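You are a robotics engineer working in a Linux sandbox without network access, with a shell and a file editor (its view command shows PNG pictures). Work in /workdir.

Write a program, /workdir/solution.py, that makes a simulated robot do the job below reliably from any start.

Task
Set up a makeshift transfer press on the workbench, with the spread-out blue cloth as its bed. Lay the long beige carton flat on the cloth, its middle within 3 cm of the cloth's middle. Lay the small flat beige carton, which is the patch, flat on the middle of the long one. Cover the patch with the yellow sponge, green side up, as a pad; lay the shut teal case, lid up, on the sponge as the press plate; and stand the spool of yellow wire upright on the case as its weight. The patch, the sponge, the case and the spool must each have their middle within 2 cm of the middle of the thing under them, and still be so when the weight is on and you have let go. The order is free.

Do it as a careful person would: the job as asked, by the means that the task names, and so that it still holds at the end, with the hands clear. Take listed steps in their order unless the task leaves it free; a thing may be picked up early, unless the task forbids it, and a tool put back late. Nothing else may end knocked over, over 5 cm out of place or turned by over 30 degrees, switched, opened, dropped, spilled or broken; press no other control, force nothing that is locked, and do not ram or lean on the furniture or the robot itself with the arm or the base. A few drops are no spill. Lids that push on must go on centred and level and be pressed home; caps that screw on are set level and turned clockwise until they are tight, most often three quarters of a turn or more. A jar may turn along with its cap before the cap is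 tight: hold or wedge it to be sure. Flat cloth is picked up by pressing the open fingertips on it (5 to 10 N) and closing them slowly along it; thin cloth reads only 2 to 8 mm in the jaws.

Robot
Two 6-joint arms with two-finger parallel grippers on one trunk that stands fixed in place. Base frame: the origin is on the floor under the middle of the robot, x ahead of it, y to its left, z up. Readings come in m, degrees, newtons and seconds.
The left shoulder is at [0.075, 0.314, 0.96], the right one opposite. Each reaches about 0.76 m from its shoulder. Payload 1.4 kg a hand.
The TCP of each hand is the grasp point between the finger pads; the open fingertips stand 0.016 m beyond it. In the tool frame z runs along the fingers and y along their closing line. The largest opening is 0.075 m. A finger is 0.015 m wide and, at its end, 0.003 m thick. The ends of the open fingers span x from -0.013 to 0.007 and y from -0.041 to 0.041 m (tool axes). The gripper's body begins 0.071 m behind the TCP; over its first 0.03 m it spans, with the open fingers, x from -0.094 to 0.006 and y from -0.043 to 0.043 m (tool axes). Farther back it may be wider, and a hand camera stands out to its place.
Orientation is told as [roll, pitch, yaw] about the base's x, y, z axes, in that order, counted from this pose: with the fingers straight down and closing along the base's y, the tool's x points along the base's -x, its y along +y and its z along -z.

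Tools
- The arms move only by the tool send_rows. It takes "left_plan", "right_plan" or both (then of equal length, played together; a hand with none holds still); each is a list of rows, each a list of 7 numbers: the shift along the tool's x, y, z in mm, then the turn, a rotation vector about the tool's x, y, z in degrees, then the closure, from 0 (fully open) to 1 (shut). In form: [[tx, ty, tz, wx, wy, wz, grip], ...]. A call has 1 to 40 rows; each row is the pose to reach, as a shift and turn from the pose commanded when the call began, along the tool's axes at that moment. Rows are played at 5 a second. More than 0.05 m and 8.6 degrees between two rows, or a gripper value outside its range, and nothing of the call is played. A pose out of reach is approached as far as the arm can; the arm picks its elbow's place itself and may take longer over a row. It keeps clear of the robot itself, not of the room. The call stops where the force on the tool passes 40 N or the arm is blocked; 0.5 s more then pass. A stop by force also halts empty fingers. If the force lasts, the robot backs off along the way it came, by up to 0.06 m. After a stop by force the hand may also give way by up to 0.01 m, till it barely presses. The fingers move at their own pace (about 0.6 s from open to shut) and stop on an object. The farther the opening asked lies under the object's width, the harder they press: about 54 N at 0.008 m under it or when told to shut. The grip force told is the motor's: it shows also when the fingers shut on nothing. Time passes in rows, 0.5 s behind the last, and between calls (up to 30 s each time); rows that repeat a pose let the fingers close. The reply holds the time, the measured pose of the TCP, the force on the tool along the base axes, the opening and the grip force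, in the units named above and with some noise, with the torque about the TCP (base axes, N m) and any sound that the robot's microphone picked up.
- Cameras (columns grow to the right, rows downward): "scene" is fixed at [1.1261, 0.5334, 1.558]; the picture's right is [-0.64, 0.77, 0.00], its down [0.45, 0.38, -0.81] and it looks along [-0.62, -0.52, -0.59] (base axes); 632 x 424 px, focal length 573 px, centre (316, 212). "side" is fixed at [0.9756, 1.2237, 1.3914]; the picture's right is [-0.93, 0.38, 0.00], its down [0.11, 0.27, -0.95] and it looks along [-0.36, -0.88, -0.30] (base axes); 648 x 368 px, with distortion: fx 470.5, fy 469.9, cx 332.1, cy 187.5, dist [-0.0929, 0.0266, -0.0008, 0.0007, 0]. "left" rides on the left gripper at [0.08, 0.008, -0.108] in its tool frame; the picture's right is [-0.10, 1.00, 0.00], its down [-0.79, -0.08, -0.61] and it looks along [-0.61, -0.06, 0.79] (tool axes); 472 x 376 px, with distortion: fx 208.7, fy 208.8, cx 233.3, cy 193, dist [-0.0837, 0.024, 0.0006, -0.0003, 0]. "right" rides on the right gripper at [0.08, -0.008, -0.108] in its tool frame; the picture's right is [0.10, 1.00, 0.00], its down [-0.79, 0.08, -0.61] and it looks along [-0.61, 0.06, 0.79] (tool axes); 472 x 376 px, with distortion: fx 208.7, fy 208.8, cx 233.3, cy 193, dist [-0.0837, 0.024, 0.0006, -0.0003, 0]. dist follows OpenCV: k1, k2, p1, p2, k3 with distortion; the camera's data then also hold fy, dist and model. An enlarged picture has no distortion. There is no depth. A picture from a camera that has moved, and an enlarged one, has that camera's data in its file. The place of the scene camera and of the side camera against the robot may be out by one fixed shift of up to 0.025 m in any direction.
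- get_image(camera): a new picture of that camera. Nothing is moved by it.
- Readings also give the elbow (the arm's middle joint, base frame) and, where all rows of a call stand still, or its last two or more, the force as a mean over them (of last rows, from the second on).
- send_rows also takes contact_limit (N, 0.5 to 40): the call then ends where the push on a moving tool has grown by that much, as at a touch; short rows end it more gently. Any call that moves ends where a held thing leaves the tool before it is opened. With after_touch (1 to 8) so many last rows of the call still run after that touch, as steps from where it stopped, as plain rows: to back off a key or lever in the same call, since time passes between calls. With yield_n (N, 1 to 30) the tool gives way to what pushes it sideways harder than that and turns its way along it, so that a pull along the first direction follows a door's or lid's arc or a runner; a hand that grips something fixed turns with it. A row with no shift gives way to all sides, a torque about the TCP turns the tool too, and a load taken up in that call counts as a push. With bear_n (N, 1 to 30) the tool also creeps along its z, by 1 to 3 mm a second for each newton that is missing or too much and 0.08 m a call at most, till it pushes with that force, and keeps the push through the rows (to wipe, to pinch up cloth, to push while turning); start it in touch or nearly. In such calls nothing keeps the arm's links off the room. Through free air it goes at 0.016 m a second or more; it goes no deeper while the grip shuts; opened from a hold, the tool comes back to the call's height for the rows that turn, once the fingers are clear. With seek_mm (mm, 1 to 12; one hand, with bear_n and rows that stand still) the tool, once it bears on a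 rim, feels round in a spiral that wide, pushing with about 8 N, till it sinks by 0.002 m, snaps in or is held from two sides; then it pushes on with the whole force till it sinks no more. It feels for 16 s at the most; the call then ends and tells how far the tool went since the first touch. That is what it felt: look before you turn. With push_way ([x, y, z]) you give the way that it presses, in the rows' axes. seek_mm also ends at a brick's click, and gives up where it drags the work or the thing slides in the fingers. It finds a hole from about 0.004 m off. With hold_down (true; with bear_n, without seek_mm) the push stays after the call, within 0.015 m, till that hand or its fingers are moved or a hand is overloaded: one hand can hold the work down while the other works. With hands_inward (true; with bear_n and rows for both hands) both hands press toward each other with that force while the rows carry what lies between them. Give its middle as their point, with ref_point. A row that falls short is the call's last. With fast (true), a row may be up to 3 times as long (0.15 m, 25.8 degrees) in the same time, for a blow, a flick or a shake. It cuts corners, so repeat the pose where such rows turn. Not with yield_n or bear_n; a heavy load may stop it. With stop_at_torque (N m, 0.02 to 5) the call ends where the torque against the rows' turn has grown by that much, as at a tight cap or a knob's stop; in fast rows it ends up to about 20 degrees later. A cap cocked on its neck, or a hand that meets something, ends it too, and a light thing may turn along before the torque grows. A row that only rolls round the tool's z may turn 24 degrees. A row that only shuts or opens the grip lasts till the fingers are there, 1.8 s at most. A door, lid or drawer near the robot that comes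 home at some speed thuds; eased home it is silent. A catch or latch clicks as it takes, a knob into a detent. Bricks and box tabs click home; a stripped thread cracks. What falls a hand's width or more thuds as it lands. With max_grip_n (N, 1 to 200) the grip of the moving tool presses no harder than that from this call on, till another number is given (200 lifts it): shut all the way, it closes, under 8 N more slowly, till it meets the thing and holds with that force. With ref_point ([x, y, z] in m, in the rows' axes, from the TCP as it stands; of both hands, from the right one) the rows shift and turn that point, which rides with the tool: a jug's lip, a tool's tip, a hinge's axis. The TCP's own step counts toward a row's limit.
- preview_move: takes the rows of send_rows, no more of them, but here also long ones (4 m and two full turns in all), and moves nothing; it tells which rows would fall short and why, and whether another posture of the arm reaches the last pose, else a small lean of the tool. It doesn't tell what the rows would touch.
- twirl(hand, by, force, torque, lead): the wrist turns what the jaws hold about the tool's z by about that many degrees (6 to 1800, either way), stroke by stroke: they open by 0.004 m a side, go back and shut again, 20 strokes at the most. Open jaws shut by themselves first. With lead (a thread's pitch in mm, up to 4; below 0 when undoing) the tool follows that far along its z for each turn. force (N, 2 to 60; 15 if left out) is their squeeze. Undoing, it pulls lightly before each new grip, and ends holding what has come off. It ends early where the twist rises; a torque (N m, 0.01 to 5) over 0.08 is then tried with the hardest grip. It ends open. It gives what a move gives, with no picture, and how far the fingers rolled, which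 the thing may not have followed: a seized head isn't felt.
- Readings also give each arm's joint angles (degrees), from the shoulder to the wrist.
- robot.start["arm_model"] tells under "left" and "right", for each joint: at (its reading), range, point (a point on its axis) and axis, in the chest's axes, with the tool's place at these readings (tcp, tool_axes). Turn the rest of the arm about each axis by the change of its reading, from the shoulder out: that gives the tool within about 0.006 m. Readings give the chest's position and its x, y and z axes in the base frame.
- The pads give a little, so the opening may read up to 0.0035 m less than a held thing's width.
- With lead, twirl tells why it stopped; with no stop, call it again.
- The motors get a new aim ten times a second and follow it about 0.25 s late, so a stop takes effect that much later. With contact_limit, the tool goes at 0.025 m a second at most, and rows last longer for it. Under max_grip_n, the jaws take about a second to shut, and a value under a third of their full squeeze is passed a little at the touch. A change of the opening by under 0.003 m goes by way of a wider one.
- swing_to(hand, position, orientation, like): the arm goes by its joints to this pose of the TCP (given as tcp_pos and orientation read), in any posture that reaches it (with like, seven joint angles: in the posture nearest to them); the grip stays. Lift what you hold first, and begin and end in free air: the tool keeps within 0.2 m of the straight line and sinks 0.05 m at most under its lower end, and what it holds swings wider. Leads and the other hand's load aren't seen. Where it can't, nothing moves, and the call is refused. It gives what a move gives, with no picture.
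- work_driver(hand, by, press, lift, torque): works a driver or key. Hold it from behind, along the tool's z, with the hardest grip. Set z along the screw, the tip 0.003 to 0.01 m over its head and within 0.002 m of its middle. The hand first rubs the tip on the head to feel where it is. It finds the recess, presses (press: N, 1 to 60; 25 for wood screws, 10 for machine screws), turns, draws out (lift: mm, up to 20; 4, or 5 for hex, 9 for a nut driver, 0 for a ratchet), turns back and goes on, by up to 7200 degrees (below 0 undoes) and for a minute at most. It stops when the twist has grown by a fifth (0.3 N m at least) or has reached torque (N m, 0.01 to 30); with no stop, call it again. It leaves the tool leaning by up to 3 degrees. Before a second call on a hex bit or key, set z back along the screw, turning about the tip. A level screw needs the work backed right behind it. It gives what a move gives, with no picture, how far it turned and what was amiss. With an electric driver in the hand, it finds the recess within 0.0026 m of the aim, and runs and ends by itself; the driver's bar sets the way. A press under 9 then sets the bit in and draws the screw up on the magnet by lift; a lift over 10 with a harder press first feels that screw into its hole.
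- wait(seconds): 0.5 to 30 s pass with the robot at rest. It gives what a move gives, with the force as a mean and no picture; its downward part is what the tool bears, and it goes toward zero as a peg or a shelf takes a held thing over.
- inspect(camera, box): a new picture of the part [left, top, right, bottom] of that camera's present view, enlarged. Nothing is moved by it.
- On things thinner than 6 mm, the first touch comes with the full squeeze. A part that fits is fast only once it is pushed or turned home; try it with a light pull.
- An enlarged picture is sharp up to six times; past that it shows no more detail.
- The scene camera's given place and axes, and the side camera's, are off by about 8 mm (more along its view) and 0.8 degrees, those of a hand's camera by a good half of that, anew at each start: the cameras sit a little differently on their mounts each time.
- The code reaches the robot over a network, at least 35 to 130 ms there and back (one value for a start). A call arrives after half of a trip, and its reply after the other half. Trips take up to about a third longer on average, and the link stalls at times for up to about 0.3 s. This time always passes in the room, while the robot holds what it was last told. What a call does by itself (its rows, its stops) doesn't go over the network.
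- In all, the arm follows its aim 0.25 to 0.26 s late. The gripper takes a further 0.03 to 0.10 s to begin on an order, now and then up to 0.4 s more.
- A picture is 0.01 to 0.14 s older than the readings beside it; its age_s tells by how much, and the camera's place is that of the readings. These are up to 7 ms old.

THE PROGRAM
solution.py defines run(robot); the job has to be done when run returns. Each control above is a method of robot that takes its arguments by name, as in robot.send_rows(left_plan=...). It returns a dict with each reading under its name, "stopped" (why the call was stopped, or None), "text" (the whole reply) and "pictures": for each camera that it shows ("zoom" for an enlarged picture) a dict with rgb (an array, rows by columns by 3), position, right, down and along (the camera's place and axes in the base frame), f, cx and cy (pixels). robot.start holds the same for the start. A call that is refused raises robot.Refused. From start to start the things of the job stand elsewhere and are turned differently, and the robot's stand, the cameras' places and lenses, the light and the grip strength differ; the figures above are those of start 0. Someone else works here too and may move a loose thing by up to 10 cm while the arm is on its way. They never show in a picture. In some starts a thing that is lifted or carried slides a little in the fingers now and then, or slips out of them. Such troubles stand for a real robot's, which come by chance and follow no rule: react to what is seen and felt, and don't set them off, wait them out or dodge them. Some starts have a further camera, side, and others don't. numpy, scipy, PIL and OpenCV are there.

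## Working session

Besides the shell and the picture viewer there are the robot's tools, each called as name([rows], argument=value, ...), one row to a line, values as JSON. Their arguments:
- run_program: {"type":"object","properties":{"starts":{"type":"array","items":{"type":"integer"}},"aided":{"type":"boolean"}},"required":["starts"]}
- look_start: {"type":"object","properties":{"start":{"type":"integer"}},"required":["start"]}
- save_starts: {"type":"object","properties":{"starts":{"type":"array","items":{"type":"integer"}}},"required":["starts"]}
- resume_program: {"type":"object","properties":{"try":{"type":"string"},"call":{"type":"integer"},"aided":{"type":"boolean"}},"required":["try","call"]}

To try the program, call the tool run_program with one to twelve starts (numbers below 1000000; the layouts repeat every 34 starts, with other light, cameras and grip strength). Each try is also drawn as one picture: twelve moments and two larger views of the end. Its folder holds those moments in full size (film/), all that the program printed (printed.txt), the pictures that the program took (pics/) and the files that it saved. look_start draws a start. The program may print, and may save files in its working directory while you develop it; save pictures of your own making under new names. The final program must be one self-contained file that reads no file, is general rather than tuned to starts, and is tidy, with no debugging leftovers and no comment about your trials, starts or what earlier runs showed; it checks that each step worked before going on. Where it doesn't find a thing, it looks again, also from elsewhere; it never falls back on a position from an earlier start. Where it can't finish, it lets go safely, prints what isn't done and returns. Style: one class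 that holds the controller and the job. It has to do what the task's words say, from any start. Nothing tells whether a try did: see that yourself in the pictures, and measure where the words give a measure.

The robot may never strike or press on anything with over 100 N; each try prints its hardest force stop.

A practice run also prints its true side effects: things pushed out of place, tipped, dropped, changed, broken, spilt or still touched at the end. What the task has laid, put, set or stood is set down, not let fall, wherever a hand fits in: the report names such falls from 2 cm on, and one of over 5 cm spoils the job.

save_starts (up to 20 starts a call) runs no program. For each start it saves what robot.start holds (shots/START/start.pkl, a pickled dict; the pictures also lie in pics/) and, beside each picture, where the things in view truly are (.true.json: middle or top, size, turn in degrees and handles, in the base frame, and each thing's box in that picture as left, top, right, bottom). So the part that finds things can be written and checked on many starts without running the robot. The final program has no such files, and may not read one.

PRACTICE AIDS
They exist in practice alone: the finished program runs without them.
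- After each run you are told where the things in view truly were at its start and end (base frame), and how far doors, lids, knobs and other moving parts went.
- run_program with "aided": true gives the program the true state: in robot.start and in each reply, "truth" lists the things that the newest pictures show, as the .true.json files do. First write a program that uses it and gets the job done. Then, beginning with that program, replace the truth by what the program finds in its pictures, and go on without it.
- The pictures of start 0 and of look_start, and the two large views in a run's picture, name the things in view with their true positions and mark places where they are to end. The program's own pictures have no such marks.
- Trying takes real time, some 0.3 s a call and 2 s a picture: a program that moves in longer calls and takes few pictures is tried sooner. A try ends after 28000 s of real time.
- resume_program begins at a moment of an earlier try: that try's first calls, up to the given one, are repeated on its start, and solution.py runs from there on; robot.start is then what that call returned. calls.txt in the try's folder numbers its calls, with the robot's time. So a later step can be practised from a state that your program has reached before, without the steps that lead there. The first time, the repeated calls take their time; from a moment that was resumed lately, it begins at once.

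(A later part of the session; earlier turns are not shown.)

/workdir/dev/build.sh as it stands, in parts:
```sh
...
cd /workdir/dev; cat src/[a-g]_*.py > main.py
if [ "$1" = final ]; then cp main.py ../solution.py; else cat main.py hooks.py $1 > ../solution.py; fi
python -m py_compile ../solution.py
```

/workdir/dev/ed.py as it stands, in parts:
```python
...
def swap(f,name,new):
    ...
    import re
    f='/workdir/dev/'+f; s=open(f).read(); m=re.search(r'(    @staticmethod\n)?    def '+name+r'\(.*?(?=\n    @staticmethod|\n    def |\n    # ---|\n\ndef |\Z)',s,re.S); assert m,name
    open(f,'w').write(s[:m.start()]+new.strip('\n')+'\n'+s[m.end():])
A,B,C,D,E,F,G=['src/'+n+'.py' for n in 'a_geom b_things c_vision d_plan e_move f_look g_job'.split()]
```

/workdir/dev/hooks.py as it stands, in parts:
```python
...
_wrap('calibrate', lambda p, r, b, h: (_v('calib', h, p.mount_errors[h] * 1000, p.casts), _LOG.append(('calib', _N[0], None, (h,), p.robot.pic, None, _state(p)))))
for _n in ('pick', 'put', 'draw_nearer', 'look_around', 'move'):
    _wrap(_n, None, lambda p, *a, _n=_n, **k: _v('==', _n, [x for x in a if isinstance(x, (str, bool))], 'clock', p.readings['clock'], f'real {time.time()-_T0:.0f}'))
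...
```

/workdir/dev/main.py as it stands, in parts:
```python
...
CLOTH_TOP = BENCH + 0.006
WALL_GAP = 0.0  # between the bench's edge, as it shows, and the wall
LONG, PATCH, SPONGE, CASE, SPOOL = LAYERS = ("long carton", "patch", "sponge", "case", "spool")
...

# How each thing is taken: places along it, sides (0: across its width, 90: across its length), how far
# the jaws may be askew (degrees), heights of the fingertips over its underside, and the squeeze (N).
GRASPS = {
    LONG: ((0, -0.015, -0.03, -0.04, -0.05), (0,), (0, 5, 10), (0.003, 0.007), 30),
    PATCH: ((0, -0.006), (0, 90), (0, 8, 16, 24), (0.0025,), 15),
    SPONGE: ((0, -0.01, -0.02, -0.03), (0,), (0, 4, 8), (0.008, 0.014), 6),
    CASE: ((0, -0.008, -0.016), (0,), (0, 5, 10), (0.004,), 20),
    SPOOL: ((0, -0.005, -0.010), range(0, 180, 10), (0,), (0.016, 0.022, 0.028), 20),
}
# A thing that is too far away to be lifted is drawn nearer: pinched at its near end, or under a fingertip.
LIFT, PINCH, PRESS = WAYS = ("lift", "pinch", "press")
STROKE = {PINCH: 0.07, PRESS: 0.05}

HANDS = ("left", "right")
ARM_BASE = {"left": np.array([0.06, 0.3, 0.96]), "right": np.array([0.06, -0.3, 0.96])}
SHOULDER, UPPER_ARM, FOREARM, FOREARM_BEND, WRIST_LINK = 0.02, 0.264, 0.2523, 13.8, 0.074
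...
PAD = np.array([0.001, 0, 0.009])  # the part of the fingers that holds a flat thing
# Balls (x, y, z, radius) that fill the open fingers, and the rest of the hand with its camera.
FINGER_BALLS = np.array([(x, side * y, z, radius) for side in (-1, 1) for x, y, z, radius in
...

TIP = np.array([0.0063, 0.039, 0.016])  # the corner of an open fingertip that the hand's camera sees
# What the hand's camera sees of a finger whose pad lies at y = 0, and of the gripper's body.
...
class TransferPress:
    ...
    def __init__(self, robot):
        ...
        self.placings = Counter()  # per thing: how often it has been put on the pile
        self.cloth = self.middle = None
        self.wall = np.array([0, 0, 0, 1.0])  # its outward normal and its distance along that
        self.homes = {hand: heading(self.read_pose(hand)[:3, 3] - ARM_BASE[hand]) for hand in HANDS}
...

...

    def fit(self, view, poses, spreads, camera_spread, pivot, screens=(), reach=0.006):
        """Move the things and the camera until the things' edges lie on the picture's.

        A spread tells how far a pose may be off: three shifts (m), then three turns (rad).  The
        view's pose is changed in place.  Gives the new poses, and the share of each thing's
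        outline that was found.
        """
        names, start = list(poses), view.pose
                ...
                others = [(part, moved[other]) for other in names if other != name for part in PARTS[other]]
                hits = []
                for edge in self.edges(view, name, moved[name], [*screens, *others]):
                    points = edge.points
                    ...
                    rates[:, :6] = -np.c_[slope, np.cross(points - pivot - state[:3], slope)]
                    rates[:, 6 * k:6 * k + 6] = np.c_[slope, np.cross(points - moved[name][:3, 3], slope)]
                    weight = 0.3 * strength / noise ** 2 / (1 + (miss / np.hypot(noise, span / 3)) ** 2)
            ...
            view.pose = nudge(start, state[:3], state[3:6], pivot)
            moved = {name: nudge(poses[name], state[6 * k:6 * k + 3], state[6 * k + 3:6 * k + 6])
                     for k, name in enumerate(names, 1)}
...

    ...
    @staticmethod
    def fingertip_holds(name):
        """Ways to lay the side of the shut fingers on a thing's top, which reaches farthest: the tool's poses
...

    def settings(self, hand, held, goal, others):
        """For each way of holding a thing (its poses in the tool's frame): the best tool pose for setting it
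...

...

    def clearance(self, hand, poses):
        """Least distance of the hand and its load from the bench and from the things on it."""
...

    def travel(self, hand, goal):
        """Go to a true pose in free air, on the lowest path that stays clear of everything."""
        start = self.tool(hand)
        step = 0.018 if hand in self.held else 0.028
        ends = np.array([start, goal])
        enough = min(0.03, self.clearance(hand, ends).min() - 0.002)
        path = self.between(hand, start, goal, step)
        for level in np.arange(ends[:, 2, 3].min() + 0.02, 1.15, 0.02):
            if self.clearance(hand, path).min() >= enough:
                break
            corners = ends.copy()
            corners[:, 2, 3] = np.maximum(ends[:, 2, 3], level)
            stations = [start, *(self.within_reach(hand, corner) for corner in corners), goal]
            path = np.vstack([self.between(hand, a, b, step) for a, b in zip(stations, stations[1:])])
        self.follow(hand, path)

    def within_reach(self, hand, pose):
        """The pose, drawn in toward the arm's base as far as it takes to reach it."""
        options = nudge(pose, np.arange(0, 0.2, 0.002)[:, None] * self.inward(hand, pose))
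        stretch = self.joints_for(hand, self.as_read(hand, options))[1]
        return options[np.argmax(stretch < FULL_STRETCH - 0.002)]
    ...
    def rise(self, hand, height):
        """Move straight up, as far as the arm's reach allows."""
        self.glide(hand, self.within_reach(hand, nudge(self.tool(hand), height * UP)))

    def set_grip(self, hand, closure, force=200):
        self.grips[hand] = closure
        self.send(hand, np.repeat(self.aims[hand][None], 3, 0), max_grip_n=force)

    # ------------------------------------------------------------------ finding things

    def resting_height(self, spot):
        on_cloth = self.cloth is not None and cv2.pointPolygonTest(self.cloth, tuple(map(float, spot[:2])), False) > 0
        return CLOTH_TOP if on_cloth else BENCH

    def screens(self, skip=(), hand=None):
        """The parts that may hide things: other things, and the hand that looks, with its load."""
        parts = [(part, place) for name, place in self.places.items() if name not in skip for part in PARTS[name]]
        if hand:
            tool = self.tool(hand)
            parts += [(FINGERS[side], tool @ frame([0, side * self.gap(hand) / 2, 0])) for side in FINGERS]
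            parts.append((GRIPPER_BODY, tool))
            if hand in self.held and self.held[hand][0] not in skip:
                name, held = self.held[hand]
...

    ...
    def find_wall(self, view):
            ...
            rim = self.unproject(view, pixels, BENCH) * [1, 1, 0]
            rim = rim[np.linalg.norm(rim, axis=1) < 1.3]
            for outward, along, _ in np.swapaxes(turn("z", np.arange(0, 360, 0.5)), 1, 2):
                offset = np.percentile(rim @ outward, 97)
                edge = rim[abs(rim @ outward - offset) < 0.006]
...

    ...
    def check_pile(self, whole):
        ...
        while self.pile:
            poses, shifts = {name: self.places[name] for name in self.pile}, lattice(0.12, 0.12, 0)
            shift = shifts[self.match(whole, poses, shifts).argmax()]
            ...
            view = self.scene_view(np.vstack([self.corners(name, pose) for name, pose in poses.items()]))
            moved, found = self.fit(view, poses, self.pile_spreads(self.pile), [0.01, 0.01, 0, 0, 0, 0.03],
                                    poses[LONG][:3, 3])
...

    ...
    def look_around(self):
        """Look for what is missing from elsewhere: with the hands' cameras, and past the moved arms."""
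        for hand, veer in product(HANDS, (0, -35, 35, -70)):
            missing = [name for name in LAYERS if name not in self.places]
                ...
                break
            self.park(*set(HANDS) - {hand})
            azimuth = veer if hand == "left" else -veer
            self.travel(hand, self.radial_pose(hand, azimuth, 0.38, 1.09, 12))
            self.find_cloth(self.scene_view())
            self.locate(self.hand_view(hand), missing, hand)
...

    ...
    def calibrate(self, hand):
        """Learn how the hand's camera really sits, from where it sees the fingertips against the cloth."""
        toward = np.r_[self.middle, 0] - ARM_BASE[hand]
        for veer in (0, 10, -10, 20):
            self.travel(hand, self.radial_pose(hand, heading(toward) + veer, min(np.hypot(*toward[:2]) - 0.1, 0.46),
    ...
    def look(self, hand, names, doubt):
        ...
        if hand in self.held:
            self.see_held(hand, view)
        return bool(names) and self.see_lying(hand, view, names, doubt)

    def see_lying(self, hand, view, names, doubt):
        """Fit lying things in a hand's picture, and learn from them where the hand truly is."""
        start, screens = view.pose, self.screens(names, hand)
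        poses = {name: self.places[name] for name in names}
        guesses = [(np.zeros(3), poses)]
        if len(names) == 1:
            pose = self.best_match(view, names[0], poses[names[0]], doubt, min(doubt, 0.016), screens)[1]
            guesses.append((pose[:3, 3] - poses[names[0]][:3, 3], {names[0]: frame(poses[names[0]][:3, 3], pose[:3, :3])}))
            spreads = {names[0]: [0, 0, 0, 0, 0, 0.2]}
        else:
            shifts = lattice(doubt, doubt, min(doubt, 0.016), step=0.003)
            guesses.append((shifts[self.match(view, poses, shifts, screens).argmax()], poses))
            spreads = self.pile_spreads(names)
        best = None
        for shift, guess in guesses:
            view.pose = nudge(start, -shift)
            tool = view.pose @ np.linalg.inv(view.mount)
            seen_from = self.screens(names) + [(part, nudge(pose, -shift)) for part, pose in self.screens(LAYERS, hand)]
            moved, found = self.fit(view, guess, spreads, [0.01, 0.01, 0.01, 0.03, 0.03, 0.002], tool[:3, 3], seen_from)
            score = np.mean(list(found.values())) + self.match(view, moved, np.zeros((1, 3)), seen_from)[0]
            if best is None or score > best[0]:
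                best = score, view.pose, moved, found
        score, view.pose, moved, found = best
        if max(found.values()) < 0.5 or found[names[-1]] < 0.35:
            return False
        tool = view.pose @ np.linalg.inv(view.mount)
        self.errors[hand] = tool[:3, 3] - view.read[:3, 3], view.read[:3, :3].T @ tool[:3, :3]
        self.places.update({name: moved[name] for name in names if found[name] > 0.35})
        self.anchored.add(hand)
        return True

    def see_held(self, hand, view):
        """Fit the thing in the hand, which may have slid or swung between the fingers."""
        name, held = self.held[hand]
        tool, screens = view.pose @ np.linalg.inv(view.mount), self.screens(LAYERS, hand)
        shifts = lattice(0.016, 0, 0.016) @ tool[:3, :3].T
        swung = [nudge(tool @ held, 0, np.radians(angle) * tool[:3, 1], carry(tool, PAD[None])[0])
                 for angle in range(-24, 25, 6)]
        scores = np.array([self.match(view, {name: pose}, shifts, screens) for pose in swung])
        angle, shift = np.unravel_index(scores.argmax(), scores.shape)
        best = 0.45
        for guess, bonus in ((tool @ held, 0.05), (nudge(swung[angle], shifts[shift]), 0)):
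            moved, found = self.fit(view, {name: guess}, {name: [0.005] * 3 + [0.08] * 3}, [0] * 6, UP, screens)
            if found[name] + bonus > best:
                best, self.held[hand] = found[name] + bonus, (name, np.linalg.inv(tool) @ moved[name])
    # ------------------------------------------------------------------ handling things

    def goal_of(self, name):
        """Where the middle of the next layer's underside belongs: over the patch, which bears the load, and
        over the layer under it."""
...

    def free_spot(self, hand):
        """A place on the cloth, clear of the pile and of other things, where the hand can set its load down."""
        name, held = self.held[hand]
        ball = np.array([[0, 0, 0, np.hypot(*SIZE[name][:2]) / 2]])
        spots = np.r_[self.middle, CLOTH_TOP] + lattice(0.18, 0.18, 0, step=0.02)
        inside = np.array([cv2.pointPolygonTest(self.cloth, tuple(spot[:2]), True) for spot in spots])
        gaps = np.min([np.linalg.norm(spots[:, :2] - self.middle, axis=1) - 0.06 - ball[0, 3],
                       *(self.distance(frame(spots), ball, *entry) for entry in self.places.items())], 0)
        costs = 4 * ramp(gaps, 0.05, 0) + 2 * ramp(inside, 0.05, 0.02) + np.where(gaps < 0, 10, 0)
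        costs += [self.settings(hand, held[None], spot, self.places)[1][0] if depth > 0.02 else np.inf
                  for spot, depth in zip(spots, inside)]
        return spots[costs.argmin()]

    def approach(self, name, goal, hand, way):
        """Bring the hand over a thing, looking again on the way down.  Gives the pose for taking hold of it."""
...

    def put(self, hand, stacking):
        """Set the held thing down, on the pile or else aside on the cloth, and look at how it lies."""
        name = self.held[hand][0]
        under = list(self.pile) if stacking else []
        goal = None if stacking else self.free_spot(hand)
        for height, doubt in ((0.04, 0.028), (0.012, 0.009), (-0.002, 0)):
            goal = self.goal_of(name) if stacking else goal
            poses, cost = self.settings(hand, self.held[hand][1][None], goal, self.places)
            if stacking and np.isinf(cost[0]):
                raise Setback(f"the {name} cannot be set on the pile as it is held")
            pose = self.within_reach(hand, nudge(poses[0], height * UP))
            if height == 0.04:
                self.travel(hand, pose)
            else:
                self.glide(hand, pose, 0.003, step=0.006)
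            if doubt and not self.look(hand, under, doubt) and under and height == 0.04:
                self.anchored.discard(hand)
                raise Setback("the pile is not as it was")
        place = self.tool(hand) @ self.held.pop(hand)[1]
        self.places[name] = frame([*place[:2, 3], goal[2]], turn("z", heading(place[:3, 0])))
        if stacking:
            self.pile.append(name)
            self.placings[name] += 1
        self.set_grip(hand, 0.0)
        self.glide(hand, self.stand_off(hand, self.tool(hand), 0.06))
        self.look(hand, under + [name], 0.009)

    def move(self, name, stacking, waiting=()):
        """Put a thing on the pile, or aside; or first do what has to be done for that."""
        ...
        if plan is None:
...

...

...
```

View /workdir/dev/v.png

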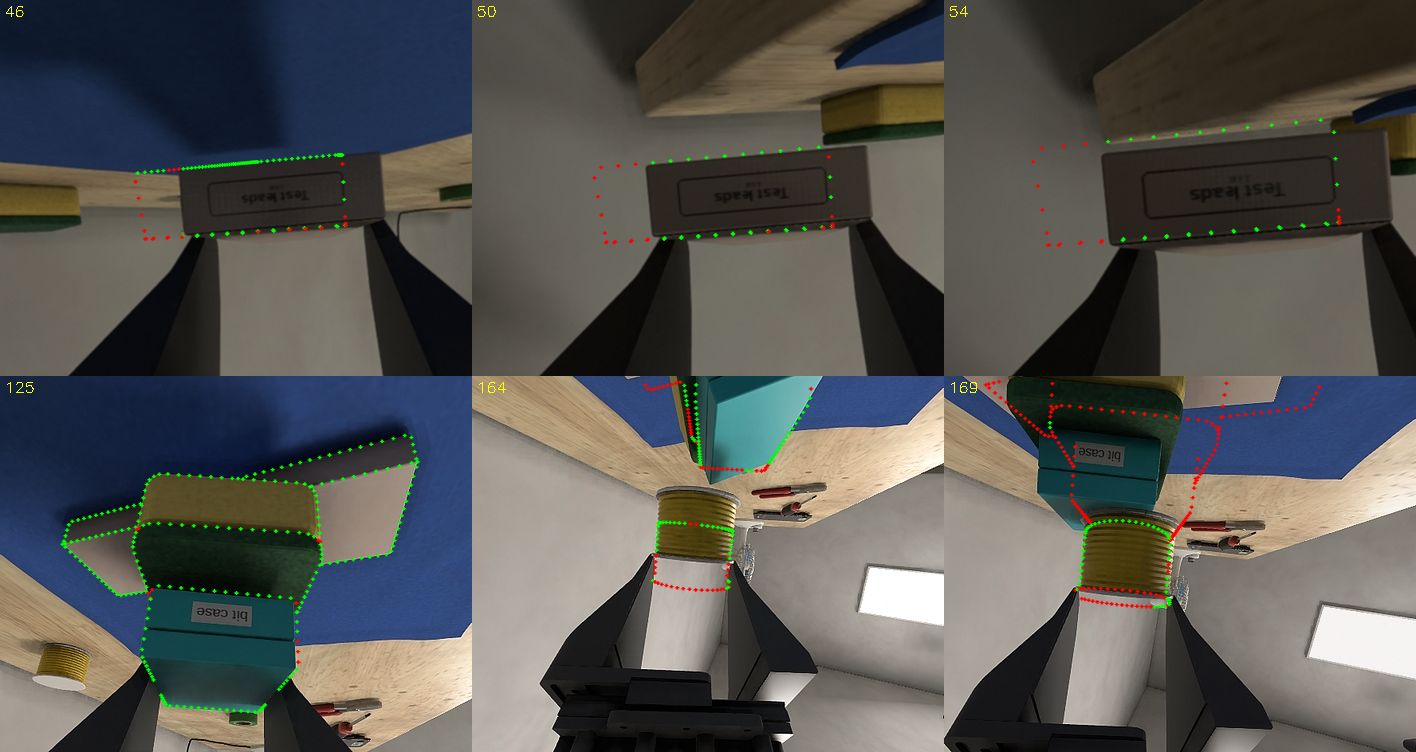

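```bash
cd /workdir/dev; cat > /tmp/p4.py <<'E'
import sys,re; sys.path.insert(0,'/workdir/dev')
from ed import *
sub(B,'WALL_GAP = 0.0 ','WALL_GAP = 0.021 ')
s=open('/workdir/dev/'+B).read()
a=s.index('# How each thing is taken'); b=s.index('HANDS = (')
s=s[:a]+'''# How each thing is taken: places along it, sides (0: across its width, 90: across its length), how far
# the jaws may be askew (degrees), heights of the fingertips over its underside, and the squeeze (N).
GRASPS = {
    LONG: ((0, -0.015, -0.03, -0.04, -0.05), (0,), (0, 5, 10), (0.003, 0.006), 30),
    PATCH: ((0, -0.006), (0, 90), (0, 8, 16, 24), (0.0025,), 15),
    SPONGE: ((0, -0.01, -0.02), (0,), (0, 4, 8), (0.008, 0.012), 7),
    CASE: ((0, -0.006, -0.012), (0,), (0, 5, 10), (0.004,), 25),
    SPOOL: ((0, -0.004), range(0, 180, 10), (0,), (0.012, 0.018), 35),
}
# A thing that cannot be taken where it lies is first slid under a fingertip: to within this radius of the
# arm's base, and off the wall.
EASY_REACH = {LONG: 0.69, PATCH: 0.64, SPONGE: 0.65, CASE: 0.65, SPOOL: 0.665}
SLIDING_PRESS = 2.2  # N

'''+s[b:]
a=s.index('# Balls (x, y, z, radius)'); b=s.index('TIP = np.array')
s=s[:a]+'''# Balls (x, y, z, radius) that fill the fingers, open and shut, and the rest of the hand with its camera.
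OPEN_FINGERS, SHUT_FINGERS = (np.array([(x, side * (half_gap + y), z, radius) for side in (-1, 1) for x, y, z, radius in [
    (0.001, 0.0015, 0.011, 0.005), (-0.004, 0.0035, -0.004, 0.007), (-0.015, 0.0075, -0.03, 0.011),
    (-0.015, 0.0235, -0.058, 0.006), (-0.058, 0.0235, -0.058, 0.006)]]) for half_gap in (0.0375, 0))
HAND_BALLS = np.array([(x, side * y, z, radius) for side in (-1, 1) for x, y, z, radius in [
    (-0.004, 0.035, -0.081, 0.011), (-0.004, 0.012, -0.081, 0.011), (-0.082, 0.033, -0.085, 0.011),
    (-0.04, 0.048, -0.066, 0.007), (0.084, 0.008, -0.115, 0.015)]]
    + [(-0.044, 0, -0.12, 0.036), (*WRIST, 0.045), (-0.044, 0, -0.24, 0.047), (0.02, 0, -0.125, 0.008),
       (0.05, 0, -0.12, 0.008)])

'''+s[b:]
s=s.replace('''        self.cloth = self.middle = None
''','''        self.cloth = self.middle = self.bench = None  # the cloth's outline and middle, and the bench's outline
''')
open('/workdir/dev/'+B,'w').write(s)

# ---- fit with a hinge
sub(C,'pivot, screens=(), reach=0.006):','pivot, screens=(), reach=0.006, hinge=None):')
sub(C,'''        A spread tells how far a pose may be off: three shifts (m), then three turns (rad).  The
        view's pose is changed in place.  Gives the new poses, and the share of each thing's
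        outline that was found.''','''        A spread tells how far a pose may be off: three shifts (m), then three turns (rad).  The
        camera turns about the pivot; a thing turns about the hinge, or else about itself.  The
        view's pose is changed in place.  Gives the new poses, and the share of each thing's
        outline that was found.''')
sub(C,'''                hits = []
''','''                centre, hits = (poses[name][:3, 3] if hinge is None else hinge) + state[6 * k:6 * k + 3], []
''')
sub(C,'np.cross(points - moved[name][:3, 3], slope)]','np.cross(points - centre, slope)]')
sub(C,'state[6 * k + 3:6 * k + 6])','state[6 * k + 3:6 * k + 6], hinge)')

# ---- planning
swap(D,'room','''
    def wall_gap(self, poses, balls):
        """Least distance between the wall and balls that ride on the poses."""
        return self.wall[3] - np.max(carry(poses, balls[:, :3]) @ self.wall[:3] + balls[:, 3], -1)

    def room(self, hand, poses, floor, others, fingers=OPEN_FINGERS, spare=0.0):
        """For tool poses at a thing lying at height `floor`: cost of their tightness (infinite where they
        cannot be had with so much to spare), and per other thing whether it is in the way."""
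        slack, wall = self.slack(hand, poses), self.wall_gap(poses, np.vstack([HAND_BALLS, fingers]))
        lowest = np.min(carry(poses, HAND_BALLS[:, :3])[..., 2] - HAND_BALLS[:, 3], -1) - BENCH
        cost = 2 * (ramp(slack, 0.025, 0) ** 2 + ramp(lowest, 0.024, 0) ** 2 + ramp(wall, 0.03, 0) ** 2)
        cost[np.minimum(slack, np.minimum(lowest, wall - 0.002)) < spare] = np.inf
        blocked = {}
        for name, place in others.items():
            gap = self.distance(poses, HAND_BALLS, name, place)
            if place[2, 3] + SIZE[name][2] > floor + 0.005:
                gap = np.minimum(gap, self.distance(poses, fingers, name, place) + 0.003)
            cost += 2 * ramp(gap, 0.025, 0.005) ** 2
            blocked[name] = gap < 0.004 + spare
        return cost, blocked
''')
swap(D,'grasps','''
    @staticmethod
    def grasps(name, place):
        """Ways to take a thing: the tool's poses in the thing's frame, and what speaks against each."""
        spots, sides, skews, heights, _ = GRASPS[name]
        skews = sorted({sign * skew for skew in skews for sign in (-1, 1)})
        spot, side, end, skew, height, tilt = np.array(list(product(
            spots, sides, (0, 180), skews, heights, (0, 10, 20, 26, 32, 38, 42, 46, 49, 52, 54, 56, 58)))).T
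        axes = turn("z", side + end + skew) @ turn("y", -tilt) @ FINGERS_DOWN
        position = turn("z", side + end)[:, :, 0] * spot[:, None] - axes @ PAD
        on_cloth = 0.0015 * (place[2, 3] > BENCH + 0.003)
        position[:, 2] = height + on_cloth + 0.016 * np.cos(np.radians(tilt)) + 0.007 * np.sin(np.radians(tilt))
        cost = (((tilt - 34) / 25) ** 2 + (skew / max(skews[-1], 1)) ** 2 + 150 * (height - heights[0])
                + 2 * (spot / min(spots)) ** 2 + 0.2 * (side * (name == PATCH) > 0))
        return frame(position, axes), cost

    @staticmethod
    def clamped(name, held):
        """A thing's poses in the tool's frame once the shutting jaws have squared and centred it."""
        across = held[..., 1, :3] * [1, 1, 0]
        if name != SPOOL:
            across = across * (abs(across) == abs(across).max(-1, keepdims=True))
        twist = np.cross((held[..., :3, :3] @ unit(across)[..., None])[..., 0], [0, 1, 0])
        axes = Rotation.from_rotvec(twist).as_matrix()
        position = (axes @ (held[..., :3, 3] - PAD)[..., None])[..., 0] + PAD
        return frame(position * [1, 0, 1], axes @ held[..., :3, :3])
''')
swap(D,'fingertip_holds','''
    @staticmethod
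    def fingertip_holds(name):
        """Ways to press the shut fingers on a thing's top: the tool's poses in the thing's frame, and what
        speaks against each.  Rolled on its side, the hand can lie flatter and so reaches farther."""
        length, width, top = SIZE[name]
        ends = {LONG: (-0.06, 0.06)}.get(name, (0,))
        end, short, side, tilt, roll = np.array(list(product(
            ends, np.linspace(0, width / 2 - 0.007, 4), range(0, 360, 6), (20, 32, 44, 52, 58, 62, 66, 70, 74, 78, 82),
            (-78, -62, -30, 0, 30, 62, 78)))).T
        axes = turn("z", side) @ turn("y", -tilt) @ FINGERS_DOWN @ turn("z", roll)
        tips = np.array(list(product((-0.002, 0.006), (-0.003, 0.003), [0.016]))) @ np.swapaxes(axes, 1, 2)
        lowest = tips[np.arange(len(tips)), tips[..., 2].argmin(1)]
        position = end[:, None] * [1, 0, 0] - turn("z", side)[:, :, 0] * short[:, None] + top * UP - lowest
        return frame(position, axes), 150 * short + ((tilt - 34) / 35) ** 2

    def stroke(self, name, hand):
        """The shift that brings a thing within a hand's easy reach and off the wall, without running it into
        the cloth's rim or over the bench's edge; and the things in its way."""
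        place = self.places[name]
        shifts = lattice(0.08, 0.08, 0, step=0.01)
        lengths = np.linalg.norm(shifts, axis=1)
        moved = nudge(place, shifts)
        rim = np.array([(*corner, 0) for corner in slab(*SIZE[name][:2], [(0, 0)], SIZE[name][1] / 2.1)[::3, :3]])
        centres = moved[:, :3, 3]
        cost = (60 * np.maximum(np.linalg.norm((centres - ARM_BASE[hand])[:, :2], axis=1) - EASY_REACH[name], 0)
                + 80 * np.maximum(0.095 - self.wall_gap(moved, np.zeros((1, 4))), 0) + 10 * lengths
                + 80 * np.maximum(0.04 - self.depth(self.bench, centres), 0))
        if place[2, 3] < BENCH + 0.003:
            cost += 100 * np.maximum(self.depth(self.cloth, carry(moved, rim[:, :3])).max(1) + 0.008, 0)
        hits = {other: np.minimum(*(self.distance(nudge(place, share * shifts), rim, other, pose) for share in (0.5, 1)))
                < min(0.008, self.distance(place, rim, other, pose) - 0.001)
                for other, pose in self.places.items() if other != name}
        cost += sum((9 if other in self.pile else 2) * hit for other, hit in hits.items())
        best = np.where((lengths > 0.025) & (lengths < 0.085), cost, np.inf).argmin()
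        return shifts[best], [other for other in hits if hits[other][best]]

    @staticmethod
    def depth(outline, points):
        """How far points lie inside an outline."""
        depths = [cv2.pointPolygonTest(outline, (x, y), True) for x, y, _ in points.reshape(-1, 3).tolist()]
        return np.reshape(depths, points.shape[:-1])
''')
swap(D,'settings','''
    def settings(self, hand, name, held, goal, others):
        """For each way of holding a thing (its poses in the tool's frame): the best tool pose for setting it
        down at the goal, level if at all possible, and its cost."""
        level = np.linalg.inv(held)[:, None]
        veer, dip = np.array(list(product((0, -10, 10, -20, 20, -32, 32, -45, 45), (0, -4, 4, -9, 9)))).T
        level = frame(axes=turn("z", -heading(np.cross(level[..., :3, 1], UP)))) @ level
        goals = goal + SIZE[name][0] / 2 * np.radians(abs(dip))[:, None] * UP
        poses = frame(goals, turn("z", heading(goal - ARM_BASE[hand]) + veer) @ turn("y", dip)) @ level
        cost, blocked = self.room(hand, poses, goal[2], others)
        cost += 2 * ramp(self.slack(hand, nudge(poses, 0.035 * UP)), 0.035, 0) ** 2
        cost += (veer / 40) ** 2 + abs(dip) + np.where(sum(blocked.values()), np.inf, 0)
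        best, rows = cost.argmin(1), np.arange(len(held))
        return poses[rows, best], cost[rows, best]
''')
swap(D,'plan','''
    def plan(self, name, goal, hands=HANDS, sliding=False, near=None):
        """The best way to take a thing, or to slide it: the hand, its pose, and the things in the way.  A thing
        is taken so that it can be set down at the goal, if there is one.  With `near`, the hand is already at
        the thing and is to turn little from that pose.  None if it cannot be done."""
        place, best = self.places[name], None
        others = {other: pose for other, pose in self.places.items() if other != name}
        local, base_cost = self.fingertip_holds(name) if sliding else self.grasps(name, place)
        for hand in hands:
            reached = np.flatnonzero(self.slack(hand, place @ local) > -0.002)
            poses = place @ local[reached]
            limits = place[2, 3], others, SHUT_FINGERS if sliding else OPEN_FINGERS, 0.003 if near is None else -0.002
            cost, blocked = self.room(hand, poses, *limits)
            stroke, blockers = self.stroke(name, hand) if sliding else (None, [])
            for share in (0.5, 1) if sliding else ():
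                for other, hit in self.room(hand, nudge(poses, share * stroke), *limits)[1].items():
                    blocked[other] |= hit
            cost += base_cost[reached] + np.sum((self.joints_for(hand, poses)[0][:, 4:] / 60) ** 2, 1)
            cost += sum((12 if other in self.pile else 4) * hit for other, hit in blocked.items())
            if near is not None:
                cost += 4 * np.sum((poses - near)[:, :3, :3] ** 2, (1, 2))
            short = [k for k in np.argsort(cost)[:150] if np.isfinite(cost[k])]
            if short and goal is not None:
                held = self.clamped(name, np.linalg.inv(local[reached[short]]))
                cost[short] += np.minimum(self.settings(hand, name, held, goal, others)[1], 9)
            k = min(short, key=cost.__getitem__, default=None)
            if short and (best is None or cost[k] < best.cost):
                blockers += [other for other in blocked if blocked[other][k]]
                best = SimpleNamespace(hand=hand, sliding=sliding, pose=poses[k], stroke=stroke, cost=cost[k],
                                       blockers=[other for other in blockers if other not in self.pile])
        return best
''')

# ---- moving
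swap(E,'clearance','''
    def bulk(self, hand):
        """Balls that fill the hand and its load, in the tool's frame."""
        if hand not in self.held:
            return np.vstack([HAND_BALLS, SHUT_FINGERS if self.grips[hand] else OPEN_FINGERS])
        name, held = self.held[hand]
        spots = carry(held, np.vstack([part.spots[::5] for part in PARTS[name]]))
        return np.vstack([HAND_BALLS, OPEN_FINGERS, np.c_[spots, np.zeros(len(spots))]])

    def clearance(self, hand, poses):
        """Least distance of the hand and its load from the bench and from the things on it."""
        balls = self.bulk(hand)
        gaps = [self.distance(poses, balls, name, place) for name, place in self.places.items()]
        return np.min([np.min(carry(poses, balls[:, :3])[..., 2] - balls[:, 3], -1) - CLOTH_TOP, *gaps], 0)

    def off_wall(self, hand, poses, margin):
        """The poses, moved away from the wall where the hand comes nearer to it than the margin."""
        return nudge(poses, np.minimum(self.wall_gap(poses, self.bulk(hand)) - margin, 0)[..., None] * self.wall[:3])
''')
swap(E,'travel','''
    def travel(self, hand, goal):
        """Go to a true pose in free air, on the lowest path that stays clear of everything."""
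        ends = np.array([self.tool(hand), goal])
        step = 0.018 if hand in self.held else 0.028

        def margin(path, at_ends, most):
            away = np.linalg.norm((path[:, None] - ends)[..., :2, 3], axis=2)
            return np.minimum(np.min(at_ends + 0.4 * away, 1), most)

        path = self.between(hand, *ends, step)
        for level in np.arange(ends[:, 2, 3].min() + 0.01, 1.15, 0.01):
            if np.all(self.clearance(hand, path) >= margin(path, self.clearance(hand, ends) - 0.004, 0.032)):
                break
            corners = ends.copy()
            corners[:, 2, 3] = np.maximum(ends[:, 2, 3], level)
            stations = [ends[0], *(self.within_reach(hand, corner) for corner in corners), goal]
            path = np.vstack([self.between(hand, a, b, step) for a, b in zip(stations, stations[1:])])
        self.follow(hand, self.off_wall(hand, path, margin(path, self.wall_gap(ends, self.bulk(hand)), 0.03)))
''')
sub(E,'nudge(self.tool(hand), height * UP)))','nudge(self.tool(hand), height * UP)), 0.012)')

# ---- looking
swap(F,'resting_height','''
    def resting_height(self, spot):
        return CLOTH_TOP if self.cloth is not None and self.depth(self.cloth, spot) > 0 else BENCH

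    def hand_parts(self, hand):
        """The parts of a hand that hide things from its camera, with their poses in the tool's frame."""
        return [(GRIPPER_BODY, frame()), *((FINGERS[side], frame([0, side * self.gap(hand) / 2, 0])) for side in FINGERS)]
''')
sub(F,'''            parts += [(FINGERS[side], tool @ frame([0, side * self.gap(hand) / 2, 0])) for side in FINGERS]
            parts.append((GRIPPER_BODY, tool))
''','''            parts += [(part, tool @ pose) for part, pose in self.hand_parts(hand)]
''')
sub(F,'''            rim = rim[np.linalg.norm(rim, axis=1) < 1.3]
''','''            rim = rim[np.linalg.norm(rim, axis=1) < 1.3]
            self.bench = cv2.convexHull(self.unproject(view, patch[:, 0], BENCH)[:, :2].astype(np.float32))
''')
swap(F,'see_held','''
    def see_held(self, hand, view):
        """Fit the thing in the hand, which may have slid or swung between the pads."""
        name, held = self.held[hand]
        view, screens = SimpleNamespace(**vars(view) | {"pose": view.mount}), self.hand_parts(hand)
        shifts, angles = lattice(0.028, 0, 0.028), np.radians(np.arange(-30, 31, 6))
        swung = [nudge(held, 0, (0, angle, 0), PAD) for angle in angles]
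        unlikely = 4 * np.linalg.norm(shifts, axis=1) + 0.3 * abs(angles)[:, None]
        scores = np.array([self.match(view, {name: pose}, shifts, screens) for pose in swung]) - unlikely
        angle, shift = np.unravel_index(scores.argmax(), scores.shape)
        best = 0.8
        for guess, doubt in ((held, 0), (nudge(swung[angle], shifts[shift]), 0.03 + unlikely[angle, shift])):
            moved, found = self.fit(view, {name: guess}, {name: [0.005, 0.001, 0.005, 0.015, 0.03, 0.015]}, [0] * 6,
                                    UP, screens, hinge=PAD)
            score = found[name] + self.match(view, moved, np.zeros((1, 3)), screens)[0] - doubt
            if score > best:
                best, self.held[hand] = score, (name, moved[name])
''')
swap(F,'pile_spreads','''
    @staticmethod
    def pile_spreads(names):
        """How far the layers of a pile may lie from where they are thought to be."""
        spreads = {name: [0.0015, 0.0015, 0.001, 0.015, 0.015, 0.03] for name in names}
        spreads[names[-1]] = [0.004, 0.004, 0.001, 0.03, 0.03, 0.1]
        spreads[LONG][2:5] = 0, 0, 0
        return spreads

    def as_stacked(self, names):
        """The poses of the pile's layers if each lies level on the one under it."""
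        heights = CLOTH_TOP + np.cumsum([0, *(SIZE[name][2] for name in names)])
        return {name: frame([*self.places[name][:2, 3], height], turn("z", heading(self.places[name][:3, 0])))
                for name, height in zip(names, heights)}
''')
sub(F,"poses, shifts = {name: self.places[name] for name in self.pile}, lattice(0.12, 0.12, 0)","poses, shifts = self.as_stacked(self.pile), lattice(0.12, 0.12, 0)")
swap(F,'see_lying','''
    def see_lying(self, hand, view, names, doubt):
        """Fit lying things in a hand's picture, and learn from them where the hand truly is.  Tells whether the
        last of them was seen."""
        start, screens = view.pose, self.screens(names, hand)
        if len(names) == 1:
            poses, spreads = {names[0]: self.places[names[0]]}, {names[0]: [0, 0, 0, 0, 0, 0.2]}
            pose = self.best_match(view, names[0], poses[names[0]], doubt, min(doubt, 0.016), screens)[1]
            shift = pose[:3, 3] - poses[names[0]][:3, 3]
            guess = shift, {names[0]: nudge(pose, -shift)}
        else:
            poses, spreads = self.as_stacked(names), self.pile_spreads(names)
            shifts = lattice(doubt, doubt, min(doubt, 0.016), step=0.003)
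            guess = shifts[np.argmax(self.match(view, poses, shifts, screens) - np.linalg.norm(shifts, axis=1))], poses
        best = None
        for shift, poses in ((np.zeros(3), poses), guess):
            view.pose = nudge(start, -shift)
            tool = view.pose @ np.linalg.inv(view.mount)
            seen_from = self.screens(names) + [(part, nudge(pose, -shift)) for part, pose in self.screens(LAYERS, hand)]
            moved, found = self.fit(view, poses, spreads, [0.01, 0.01, 0.01, 0.03, 0.03, 0.002], tool[:3, 3], seen_from)
            score = np.mean(list(found.values())) + self.match(view, moved, np.zeros((1, 3)), seen_from)[0]
            if best is None or score > best[0] + 0.05:
                best = score, view.pose, moved, found
        score, view.pose, moved, found = best
        if max(found.values()) < 0.5:
            return False
        tool = view.pose @ np.linalg.inv(view.mount)
        self.errors[hand] = tool[:3, 3] - view.read[:3, 3], view.read[:3, :3].T @ tool[:3, :3]
        self.places.update({name: moved[name] for name in names if found[name] > 0.35})
        self.anchored.add(hand)
        return found[names[-1]] > 0.35
''')
sub(F,'''            self.park(*set(HANDS) - {hand})
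            azimuth = veer if hand == "left" else -veer
            self.travel(hand, self.radial_pose(hand, azimuth, 0.38, 1.09, 12))
''','''            self.park(*set(HANDS) - {hand})
            toward = heading(np.r_[(0.5, 0) if self.cloth is None else self.middle, 0] - ARM_BASE[hand])
            self.travel(hand, self.off_wall(hand, self.radial_pose(hand, toward + veer, 0.34, 1.06, 22), 0.06))
''')
sub(F,'product(HANDS, (0, -35, 35, -70))','product(HANDS, (0, -30, 30))')

# ---- job
swap(G,'free_spot','''
    def free_spot(self, hand):
        """A place on the cloth, clear of the pile and of other things, where the hand can set its load down."""
        name, held = self.held[hand]
        radius = np.hypot(*SIZE[name][:2]) / 2
        spots = np.r_[self.middle, CLOTH_TOP] + lattice(0.18, 0.18, 0, step=0.02)
        spots = spots[self.depth(self.cloth, spots) > 0.6 * radius + 0.008]
        gaps = [self.distance(frame(spots), np.array([[0, 0, 0, radius]]), *entry) for entry in self.places.items()]
        off_middle = np.linalg.norm(spots[:, :2] - self.middle, axis=1)
        gap = np.min([np.full(len(spots), 0.05) if name == LONG else off_middle - 0.06 - radius, *gaps], 0)
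        costs = 4 * ramp(gap, 0.05, 0) + 500 * np.maximum(-gap, 0) + 5 * off_middle
        costs += [min(self.settings(hand, name, held[None], spot, self.places)[1][0], 30) for spot in spots]
        return spots[costs.argmin()]
''')
swap(G,'approach','''
    def approach(self, name, goal, plan):
        """Bring the hand over a thing, looking twice on the way down.  Gives the plan as it then stands."""
        hand = plan.hand
        if hand not in self.mount_errors:
            self.calibrate(hand)
        self.set_grip(hand, float(plan.sliding), 10)
        doubt = 0.028 if hand in self.anchored else 0.056
        self.travel(hand, self.off_wall(hand, self.stand_off(hand, plan.pose, 0.08), 0.8 * doubt))
        for doubt in (doubt, 0.012):
            if not self.look(hand, list(self.pile) if name in self.pile else [name], doubt):
                self.misses[name] += 1
                self.anchored.discard(hand)
                if name not in self.pile:
                    del self.places[name]
                raise Setback(f"the {name} is not where it was")
            plan = self.plan(name, goal, [hand], plan.sliding, plan.pose)
            if plan is None or plan.blockers:
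                raise Setback(f"the {name} lies otherwise than thought")
            if doubt > 0.012:
                above = self.places[name][2, 3] + SIZE[name][2] + 0.03 - plan.pose[2, 3]
                self.glide(hand, self.stand_off(hand, plan.pose, above), 0.004)
        self.misses[name] = 0
        return plan
''')
swap(G,'seize','')
swap(G,'pick','''
    def pick(self, name, goal, plan):
        """Take a thing and lift it."""
        hand, pose = plan.hand, self.approach(name, goal, plan).pose
        self.glide(hand, pose, 0.0025, step=0.006)
        held = self.clamped(name, np.linalg.inv(self.tool(hand)) @ self.places[name])
        self.set_grip(hand, 1.0, GRASPS[name][4])
        width = np.linalg.norm(held[1, :2] * SIZE[name][:2])
        if not 0.72 * width < self.gap(hand) < width + 0.006:
            raise Setback(f"the fingers did not get a good hold of the {name}")
        self.held[hand] = name, held
        del self.places[name]
        if name in self.pile:
            self.pile.remove(name)
        self.rise(hand, 0.035)
''')
swap(G,'draw_nearer','''
    def slide(self, name, plan):
        """Press the shut fingers lightly on a thing and draw it along."""
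        plan = self.approach(name, None, plan)
        self.glide(plan.hand, self.within_reach(plan.hand, nudge(plan.pose, 0.003 * UP)), 0.0025, step=0.006)
        rows = np.arange(29)
        shares, presses = np.interp(rows, (4, 24), (0, 1)), np.interp(rows, (0, 4, 24, 28), (0, 1, 1, 0))
        self.follow(plan.hand, nudge(plan.pose, shares[:, None] * plan.stroke), SLIDING_PRESS * presses)
        self.places[name] = nudge(self.places[name], plan.stroke)
        self.rise(plan.hand, 0.05)
''')
swap(G,'put','''
    def put(self, hand, stacking):
        """Set the held thing down, on the pile or else aside on the cloth, and look at how it lies."""
        name = self.held[hand][0]
        under = list(self.pile) if stacking else []
        spot = None if stacking else self.free_spot(hand)

        def over(height):
            goal = self.goal_of(name) if stacking else spot
            poses, cost = self.settings(hand, name, self.held[hand][1][None], goal, self.places)
            if stacking and np.isinf(cost[0]):
                raise Setback(f"the {name} cannot be set on the pile as it is held")
            return self.within_reach(hand, nudge(poses[0], height * UP))

        pose = over(0.035)
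        if under:
            beside = pose[:3, 1] * np.sign(pose[:3, 1] @ (self.tool(hand) - pose)[:3, 3])
            pose = nudge(pose, 0.075 * beside - 0.05 * ramp(-pose[2, 2], 0.8, 0.5) * pose[:3, 2] * [1, 1, 0])
        self.travel(hand, self.within_reach(hand, pose))
        if not self.look(hand, under, 0.028 if hand in self.anchored else 0.056) and under:
            self.anchored.discard(hand)
            raise Setback("the pile is not as it was")
        if under:
            self.travel(hand, over(0.03))
        self.glide(hand, over(0.014), 0.004, step=0.008)
        self.look(hand, under, 0.009)
        self.glide(hand, over(0.007), 0.002, step=0.004)
        self.glide(hand, over(-0.004), step=0.004)
        place = self.tool(hand) @ self.held.pop(hand)[1]
        self.places[name] = frame([*place[:2, 3], (self.goal_of(name) if stacking else spot)[2]],
                                  turn("z", heading(place[:3, 0])))
        if stacking:
            self.pile.append(name)
            self.placings[name] += 1
        self.set_grip(hand, 0.0)
        self.glide(hand, self.stand_off(hand, self.tool(hand), 0.06))
        self.look(hand, under + [name], 0.009)
''')
swap(G,'move','''
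    def move(self, name, stacking, waiting=()):
        """Put a thing on the pile, or aside; or first do what has to be done for that."""
        goal = self.goal_of(name) if stacking else None
        plan = self.plan(name, goal) or self.plan(name, None, sliding=True)
        if plan is None:
            raise Impasse(f"the {name} is out of reach")
        blockers = [other for other in plan.blockers if other not in waiting]
        if blockers:
            self.move(blockers[0], False, (*waiting, name))
        elif plan.sliding:
            self.slide(name, plan)
        else:
            self.pick(name, goal, plan)
            self.put(plan.hand, stacking)
''')
sub(E,'''        self.grips[hand] = closure
        self.send(hand, np.repeat(self.aims[hand][None], 3, 0), max_grip_n=force)
''','''        if closure != self.grips[hand]:
            self.grips[hand] = closure
            self.send(hand, np.repeat(self.aims[hand][None], 3, 0), max_grip_n=force)
''')
sub(F,'''        toward = np.r_[self.middle, 0] - ARM_BASE[hand]
''','''        for other in self.anchored - {hand}:
            self.errors[hand] = self.errors[other][0], np.eye(3)
        toward = np.r_[self.middle, 0] - ARM_BASE[hand]
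''')
sub('hooks.py',"'draw_nearer'","'slide'")
E
python /tmp/p4.py && ./build.sh
cat > tp.py <<'E'
from tv import *
for s in map(int,sys.argv[1:]) if sys.argv[1:] else range(34):
    st=pickle.load(open(f'/workdir/shots/{s}/start.pkl','rb')); r=Replay(st); r.pic=st['pictures']; p=TransferPress(r); p.survey()
    from lay import truth
    T=truth(s); B=true_poses(T.values()); mid=np.array(T['microfibre cloth']['centre']); sh=np.r_[mid[:2]-p.middle,0]
    p.places=B; p.middle=mid[:2]; p.cloth=(p.cloth+sh[:2]).astype(np.float32); p.bench=(p.bench+sh[:2]).astype(np.float32); p.wall[3]+=sh@p.wall[:3]
    o=f'{s:2d} '; z=CLOTH_TOP; t=time.time()
    for n in LAYERS:
        goal=np.array([mid[0],mid[1],z]); o+=f'|{n[:4]} '
        for k in range(3):
            b=p.plan(n,goal) or p.plan(n,None,sliding=True)
            if b is None: o+='NONE '; break
            L=np.linalg.inv(B[n])@b.pose; tilt=np.degrees(np.arccos(-b.pose[2,2])); off=np.linalg.norm((L@[*PAD,1])[:2]); q=p.joints_for(b.hand,b.pose)[0]
            bl="".join("["+x[:4]+"]" for x in b.blockers)
            if b.sliding: o+=f'SLIDE({b.stroke[0]*100:.0f},{b.stroke[1]*100:.0f} t{tilt:.0f} r{q[5]:.0f} o{off*1000:.0f}){bl} '; B[n]=nudge(B[n],b.stroke); continue
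            on=p.settings(b.hand,n,p.clamped(n,np.linalg.inv(L))[None],goal,{k:v for k,v in B.items() if k!=n})[1][0]
            o+=f'{b.hand[0]}{tilt:.0f} o{off*1000:.0f}{"" if on<3.9 else f" on{on:.0f}"}{bl}'; break
        B[n]=frame(goal,turn('z',heading(goal-ARM_BASE[b.hand if b else 'right']))); z+=SIZE[n][2]; p.pile.append(n)
    print(o,f'{time.time()-t:.1f}')
E
python tp.py
```

```text
 0 |long l38 o0|patc l38 o0|spon SLIDE(-8,-2 t66 r76 o6) r54 o10[spoo]|case r42 o0|spoo r46 o0 0.4
 1 |long l52 o50|patc l38 o0|spon SLIDE(0,5 t44 r-12 o1) r32 o0|case l42 o0|spoo r54 o0 0.4
 2 |long l54 o15|patc r42 o0|spon SLIDE(0,4 t32 r-2 o1) r32 o0|case r32 o0|spoo r52 o0 0.4
 3 |long l49 o15|patc l38 o0|spon r32 o0|case l42 o0|spoo r49 o0 0.2
 4 |long l42 o0|patc l46 o0|spon r52 o0|case r38 o0|spoo SLIDE(-8,-2 t74 r-65 o6) r54 o0 0.3
 5 |long SLIDE(-8,-1 t58 r66 o64) l49 o50[case]|patc l49 o0|spon r42 o0|case l52 o0|spoo r56 o0 0.3
 6 |long l49 o0|patc l52 o0|spon r32 o0|case l42 o0|spoo r49 o0 0.2
 7 |long l42 o0|patc l46 o0|spon SLIDE(0,3 t32 r-9 o1) r32 o0|case l49 o0|spoo r42 o0 0.5
 8 |long l42 o15|patc l38 o0|spon r32 o0|case l42 o0|spoo r38 o0 0.3
 9 |long r52 o50|patc r32 o0|spon r42 o0|case r32 o0|spoo SLIDE(-4,6 t66 r-62 o5) r52 o0 0.3
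10 |long SLIDE(-7,-4 t58 r65 o64) l52 o40[case]|patc l49 o0|spon r42 o0|case l52 o0|spoo SLIDE(-7,-3 t74 r65 o6) r56 o0 0.4
11 |long l42 o15|patc l38 o0|spon r32 o0|case l42 o0|spoo r56 o0 0.2
12 |long l42 o15|patc l38 o0|spon r32 o0|case l42 o0|spoo r46 o0 0.3
13 |long l49 o0|patc l49 o0|spon r42 o0|case r49 o0|spoo r49 o0 0.3
14 |long l52 o50|patc l38 o0|spon r32 o0|case l42 o0|spoo r46 o0 0.2
15 |long SLIDE(-7,0 t58 r58 o64) l46 o40|patc l46 o0|spon r38 o0|case l49 o0|spoo r49 o0 0.4
16 |long l42 o0|patc l38 o0|spon SLIDE(0,4 t32 r-5 o1) r26 o0|case l42 o0|spoo r38 o0 0.5
17 |long l46 o15|patc l49 o0|spon r42 o0|case r49 o0|spoo r56 o0 0.2
18 |long SLIDE(-8,-1 t62 r59 o64) l52 o30|patc l49 o0|spon SLIDE(0,3 t32 r-8 o1) r32 o0|case r46 o0|spoo r52 o0 0.5
19 |long l46 o0|patc l38 o0|spon r32 o0|case l42 o0|spoo r38 o0 0.3
20 |long l49 o50[case]|patc l52 o0|spon r42 o0|case l52 o0|spoo SLIDE(-2,6 t62 r-23 o3) r52 o0 0.3
21 |long l38 o0|patc l38 o0|spon r52 o0|case r42 o0|spoo SLIDE(-8,-2 t74 r61 o6) r52 o0 0.4
22 |long SLIDE(-7,4 t62 r-62 o63) l49 o50[case]|patc l49 o0|spon SLIDE(-1,5 t44 r-15 o1) r38 o0|case r49 o0|spoo r52 o0 0.5
23 |long l46 o30|patc l46 o0|spon r32 o0|case l49 o0|spoo r42 o0 0.2
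24 |long l46 o30|patc l38 o0|spon r32 o0|case l42 o0|spoo r52 o0 0.2
25 |long l42 o0|patc l38 o0|spon r32 o0|case l42 o0|spoo r38 o0 0.3
26 |long SLIDE(-1,4 t52 r-32 o62) l49 o50|patc r49 o0|spon r32 o0|case r32 o0|spoo r46 o0 0.4
27 |long l46 o30|patc l46 o0|spon SLIDE(0,3 t32 r-10 o1) r32 o0|case l49 o0|spoo r42 o0 0.4
28 |long l42 o40|patc l46 o0|spon r32 o0|case l49 o0|spoo SLIDE(-7,0 t66 r-63 o5) r52 o0 0.3
29 |long SLIDE(-7,0 t62 r-57 o63) l52 o40|patc l52 o0|spon r38 o0|case r42 o0|spoo r46 o0 0.3
30 |long l42 o0|patc r38 o0|spon r49 o0|case r38 o0|spoo SLIDE(-8,-1 t78 r-80 o7) r56 o0 0.3
31 |long l49 o30|patc l38 o0|spon r32 o0|case l42 o0|spoo r52 o0 0.2
32 |long l42 o15|patc l38 o0|spon r32 o0|case l42 o0|spoo r46 o0 0.3
33 |long l46 o40|patc l38 o0|spon SLIDE(0,3 t32 r-19 o1) r32 o0|case l42 o0|spoo r56 o0 0.4
```

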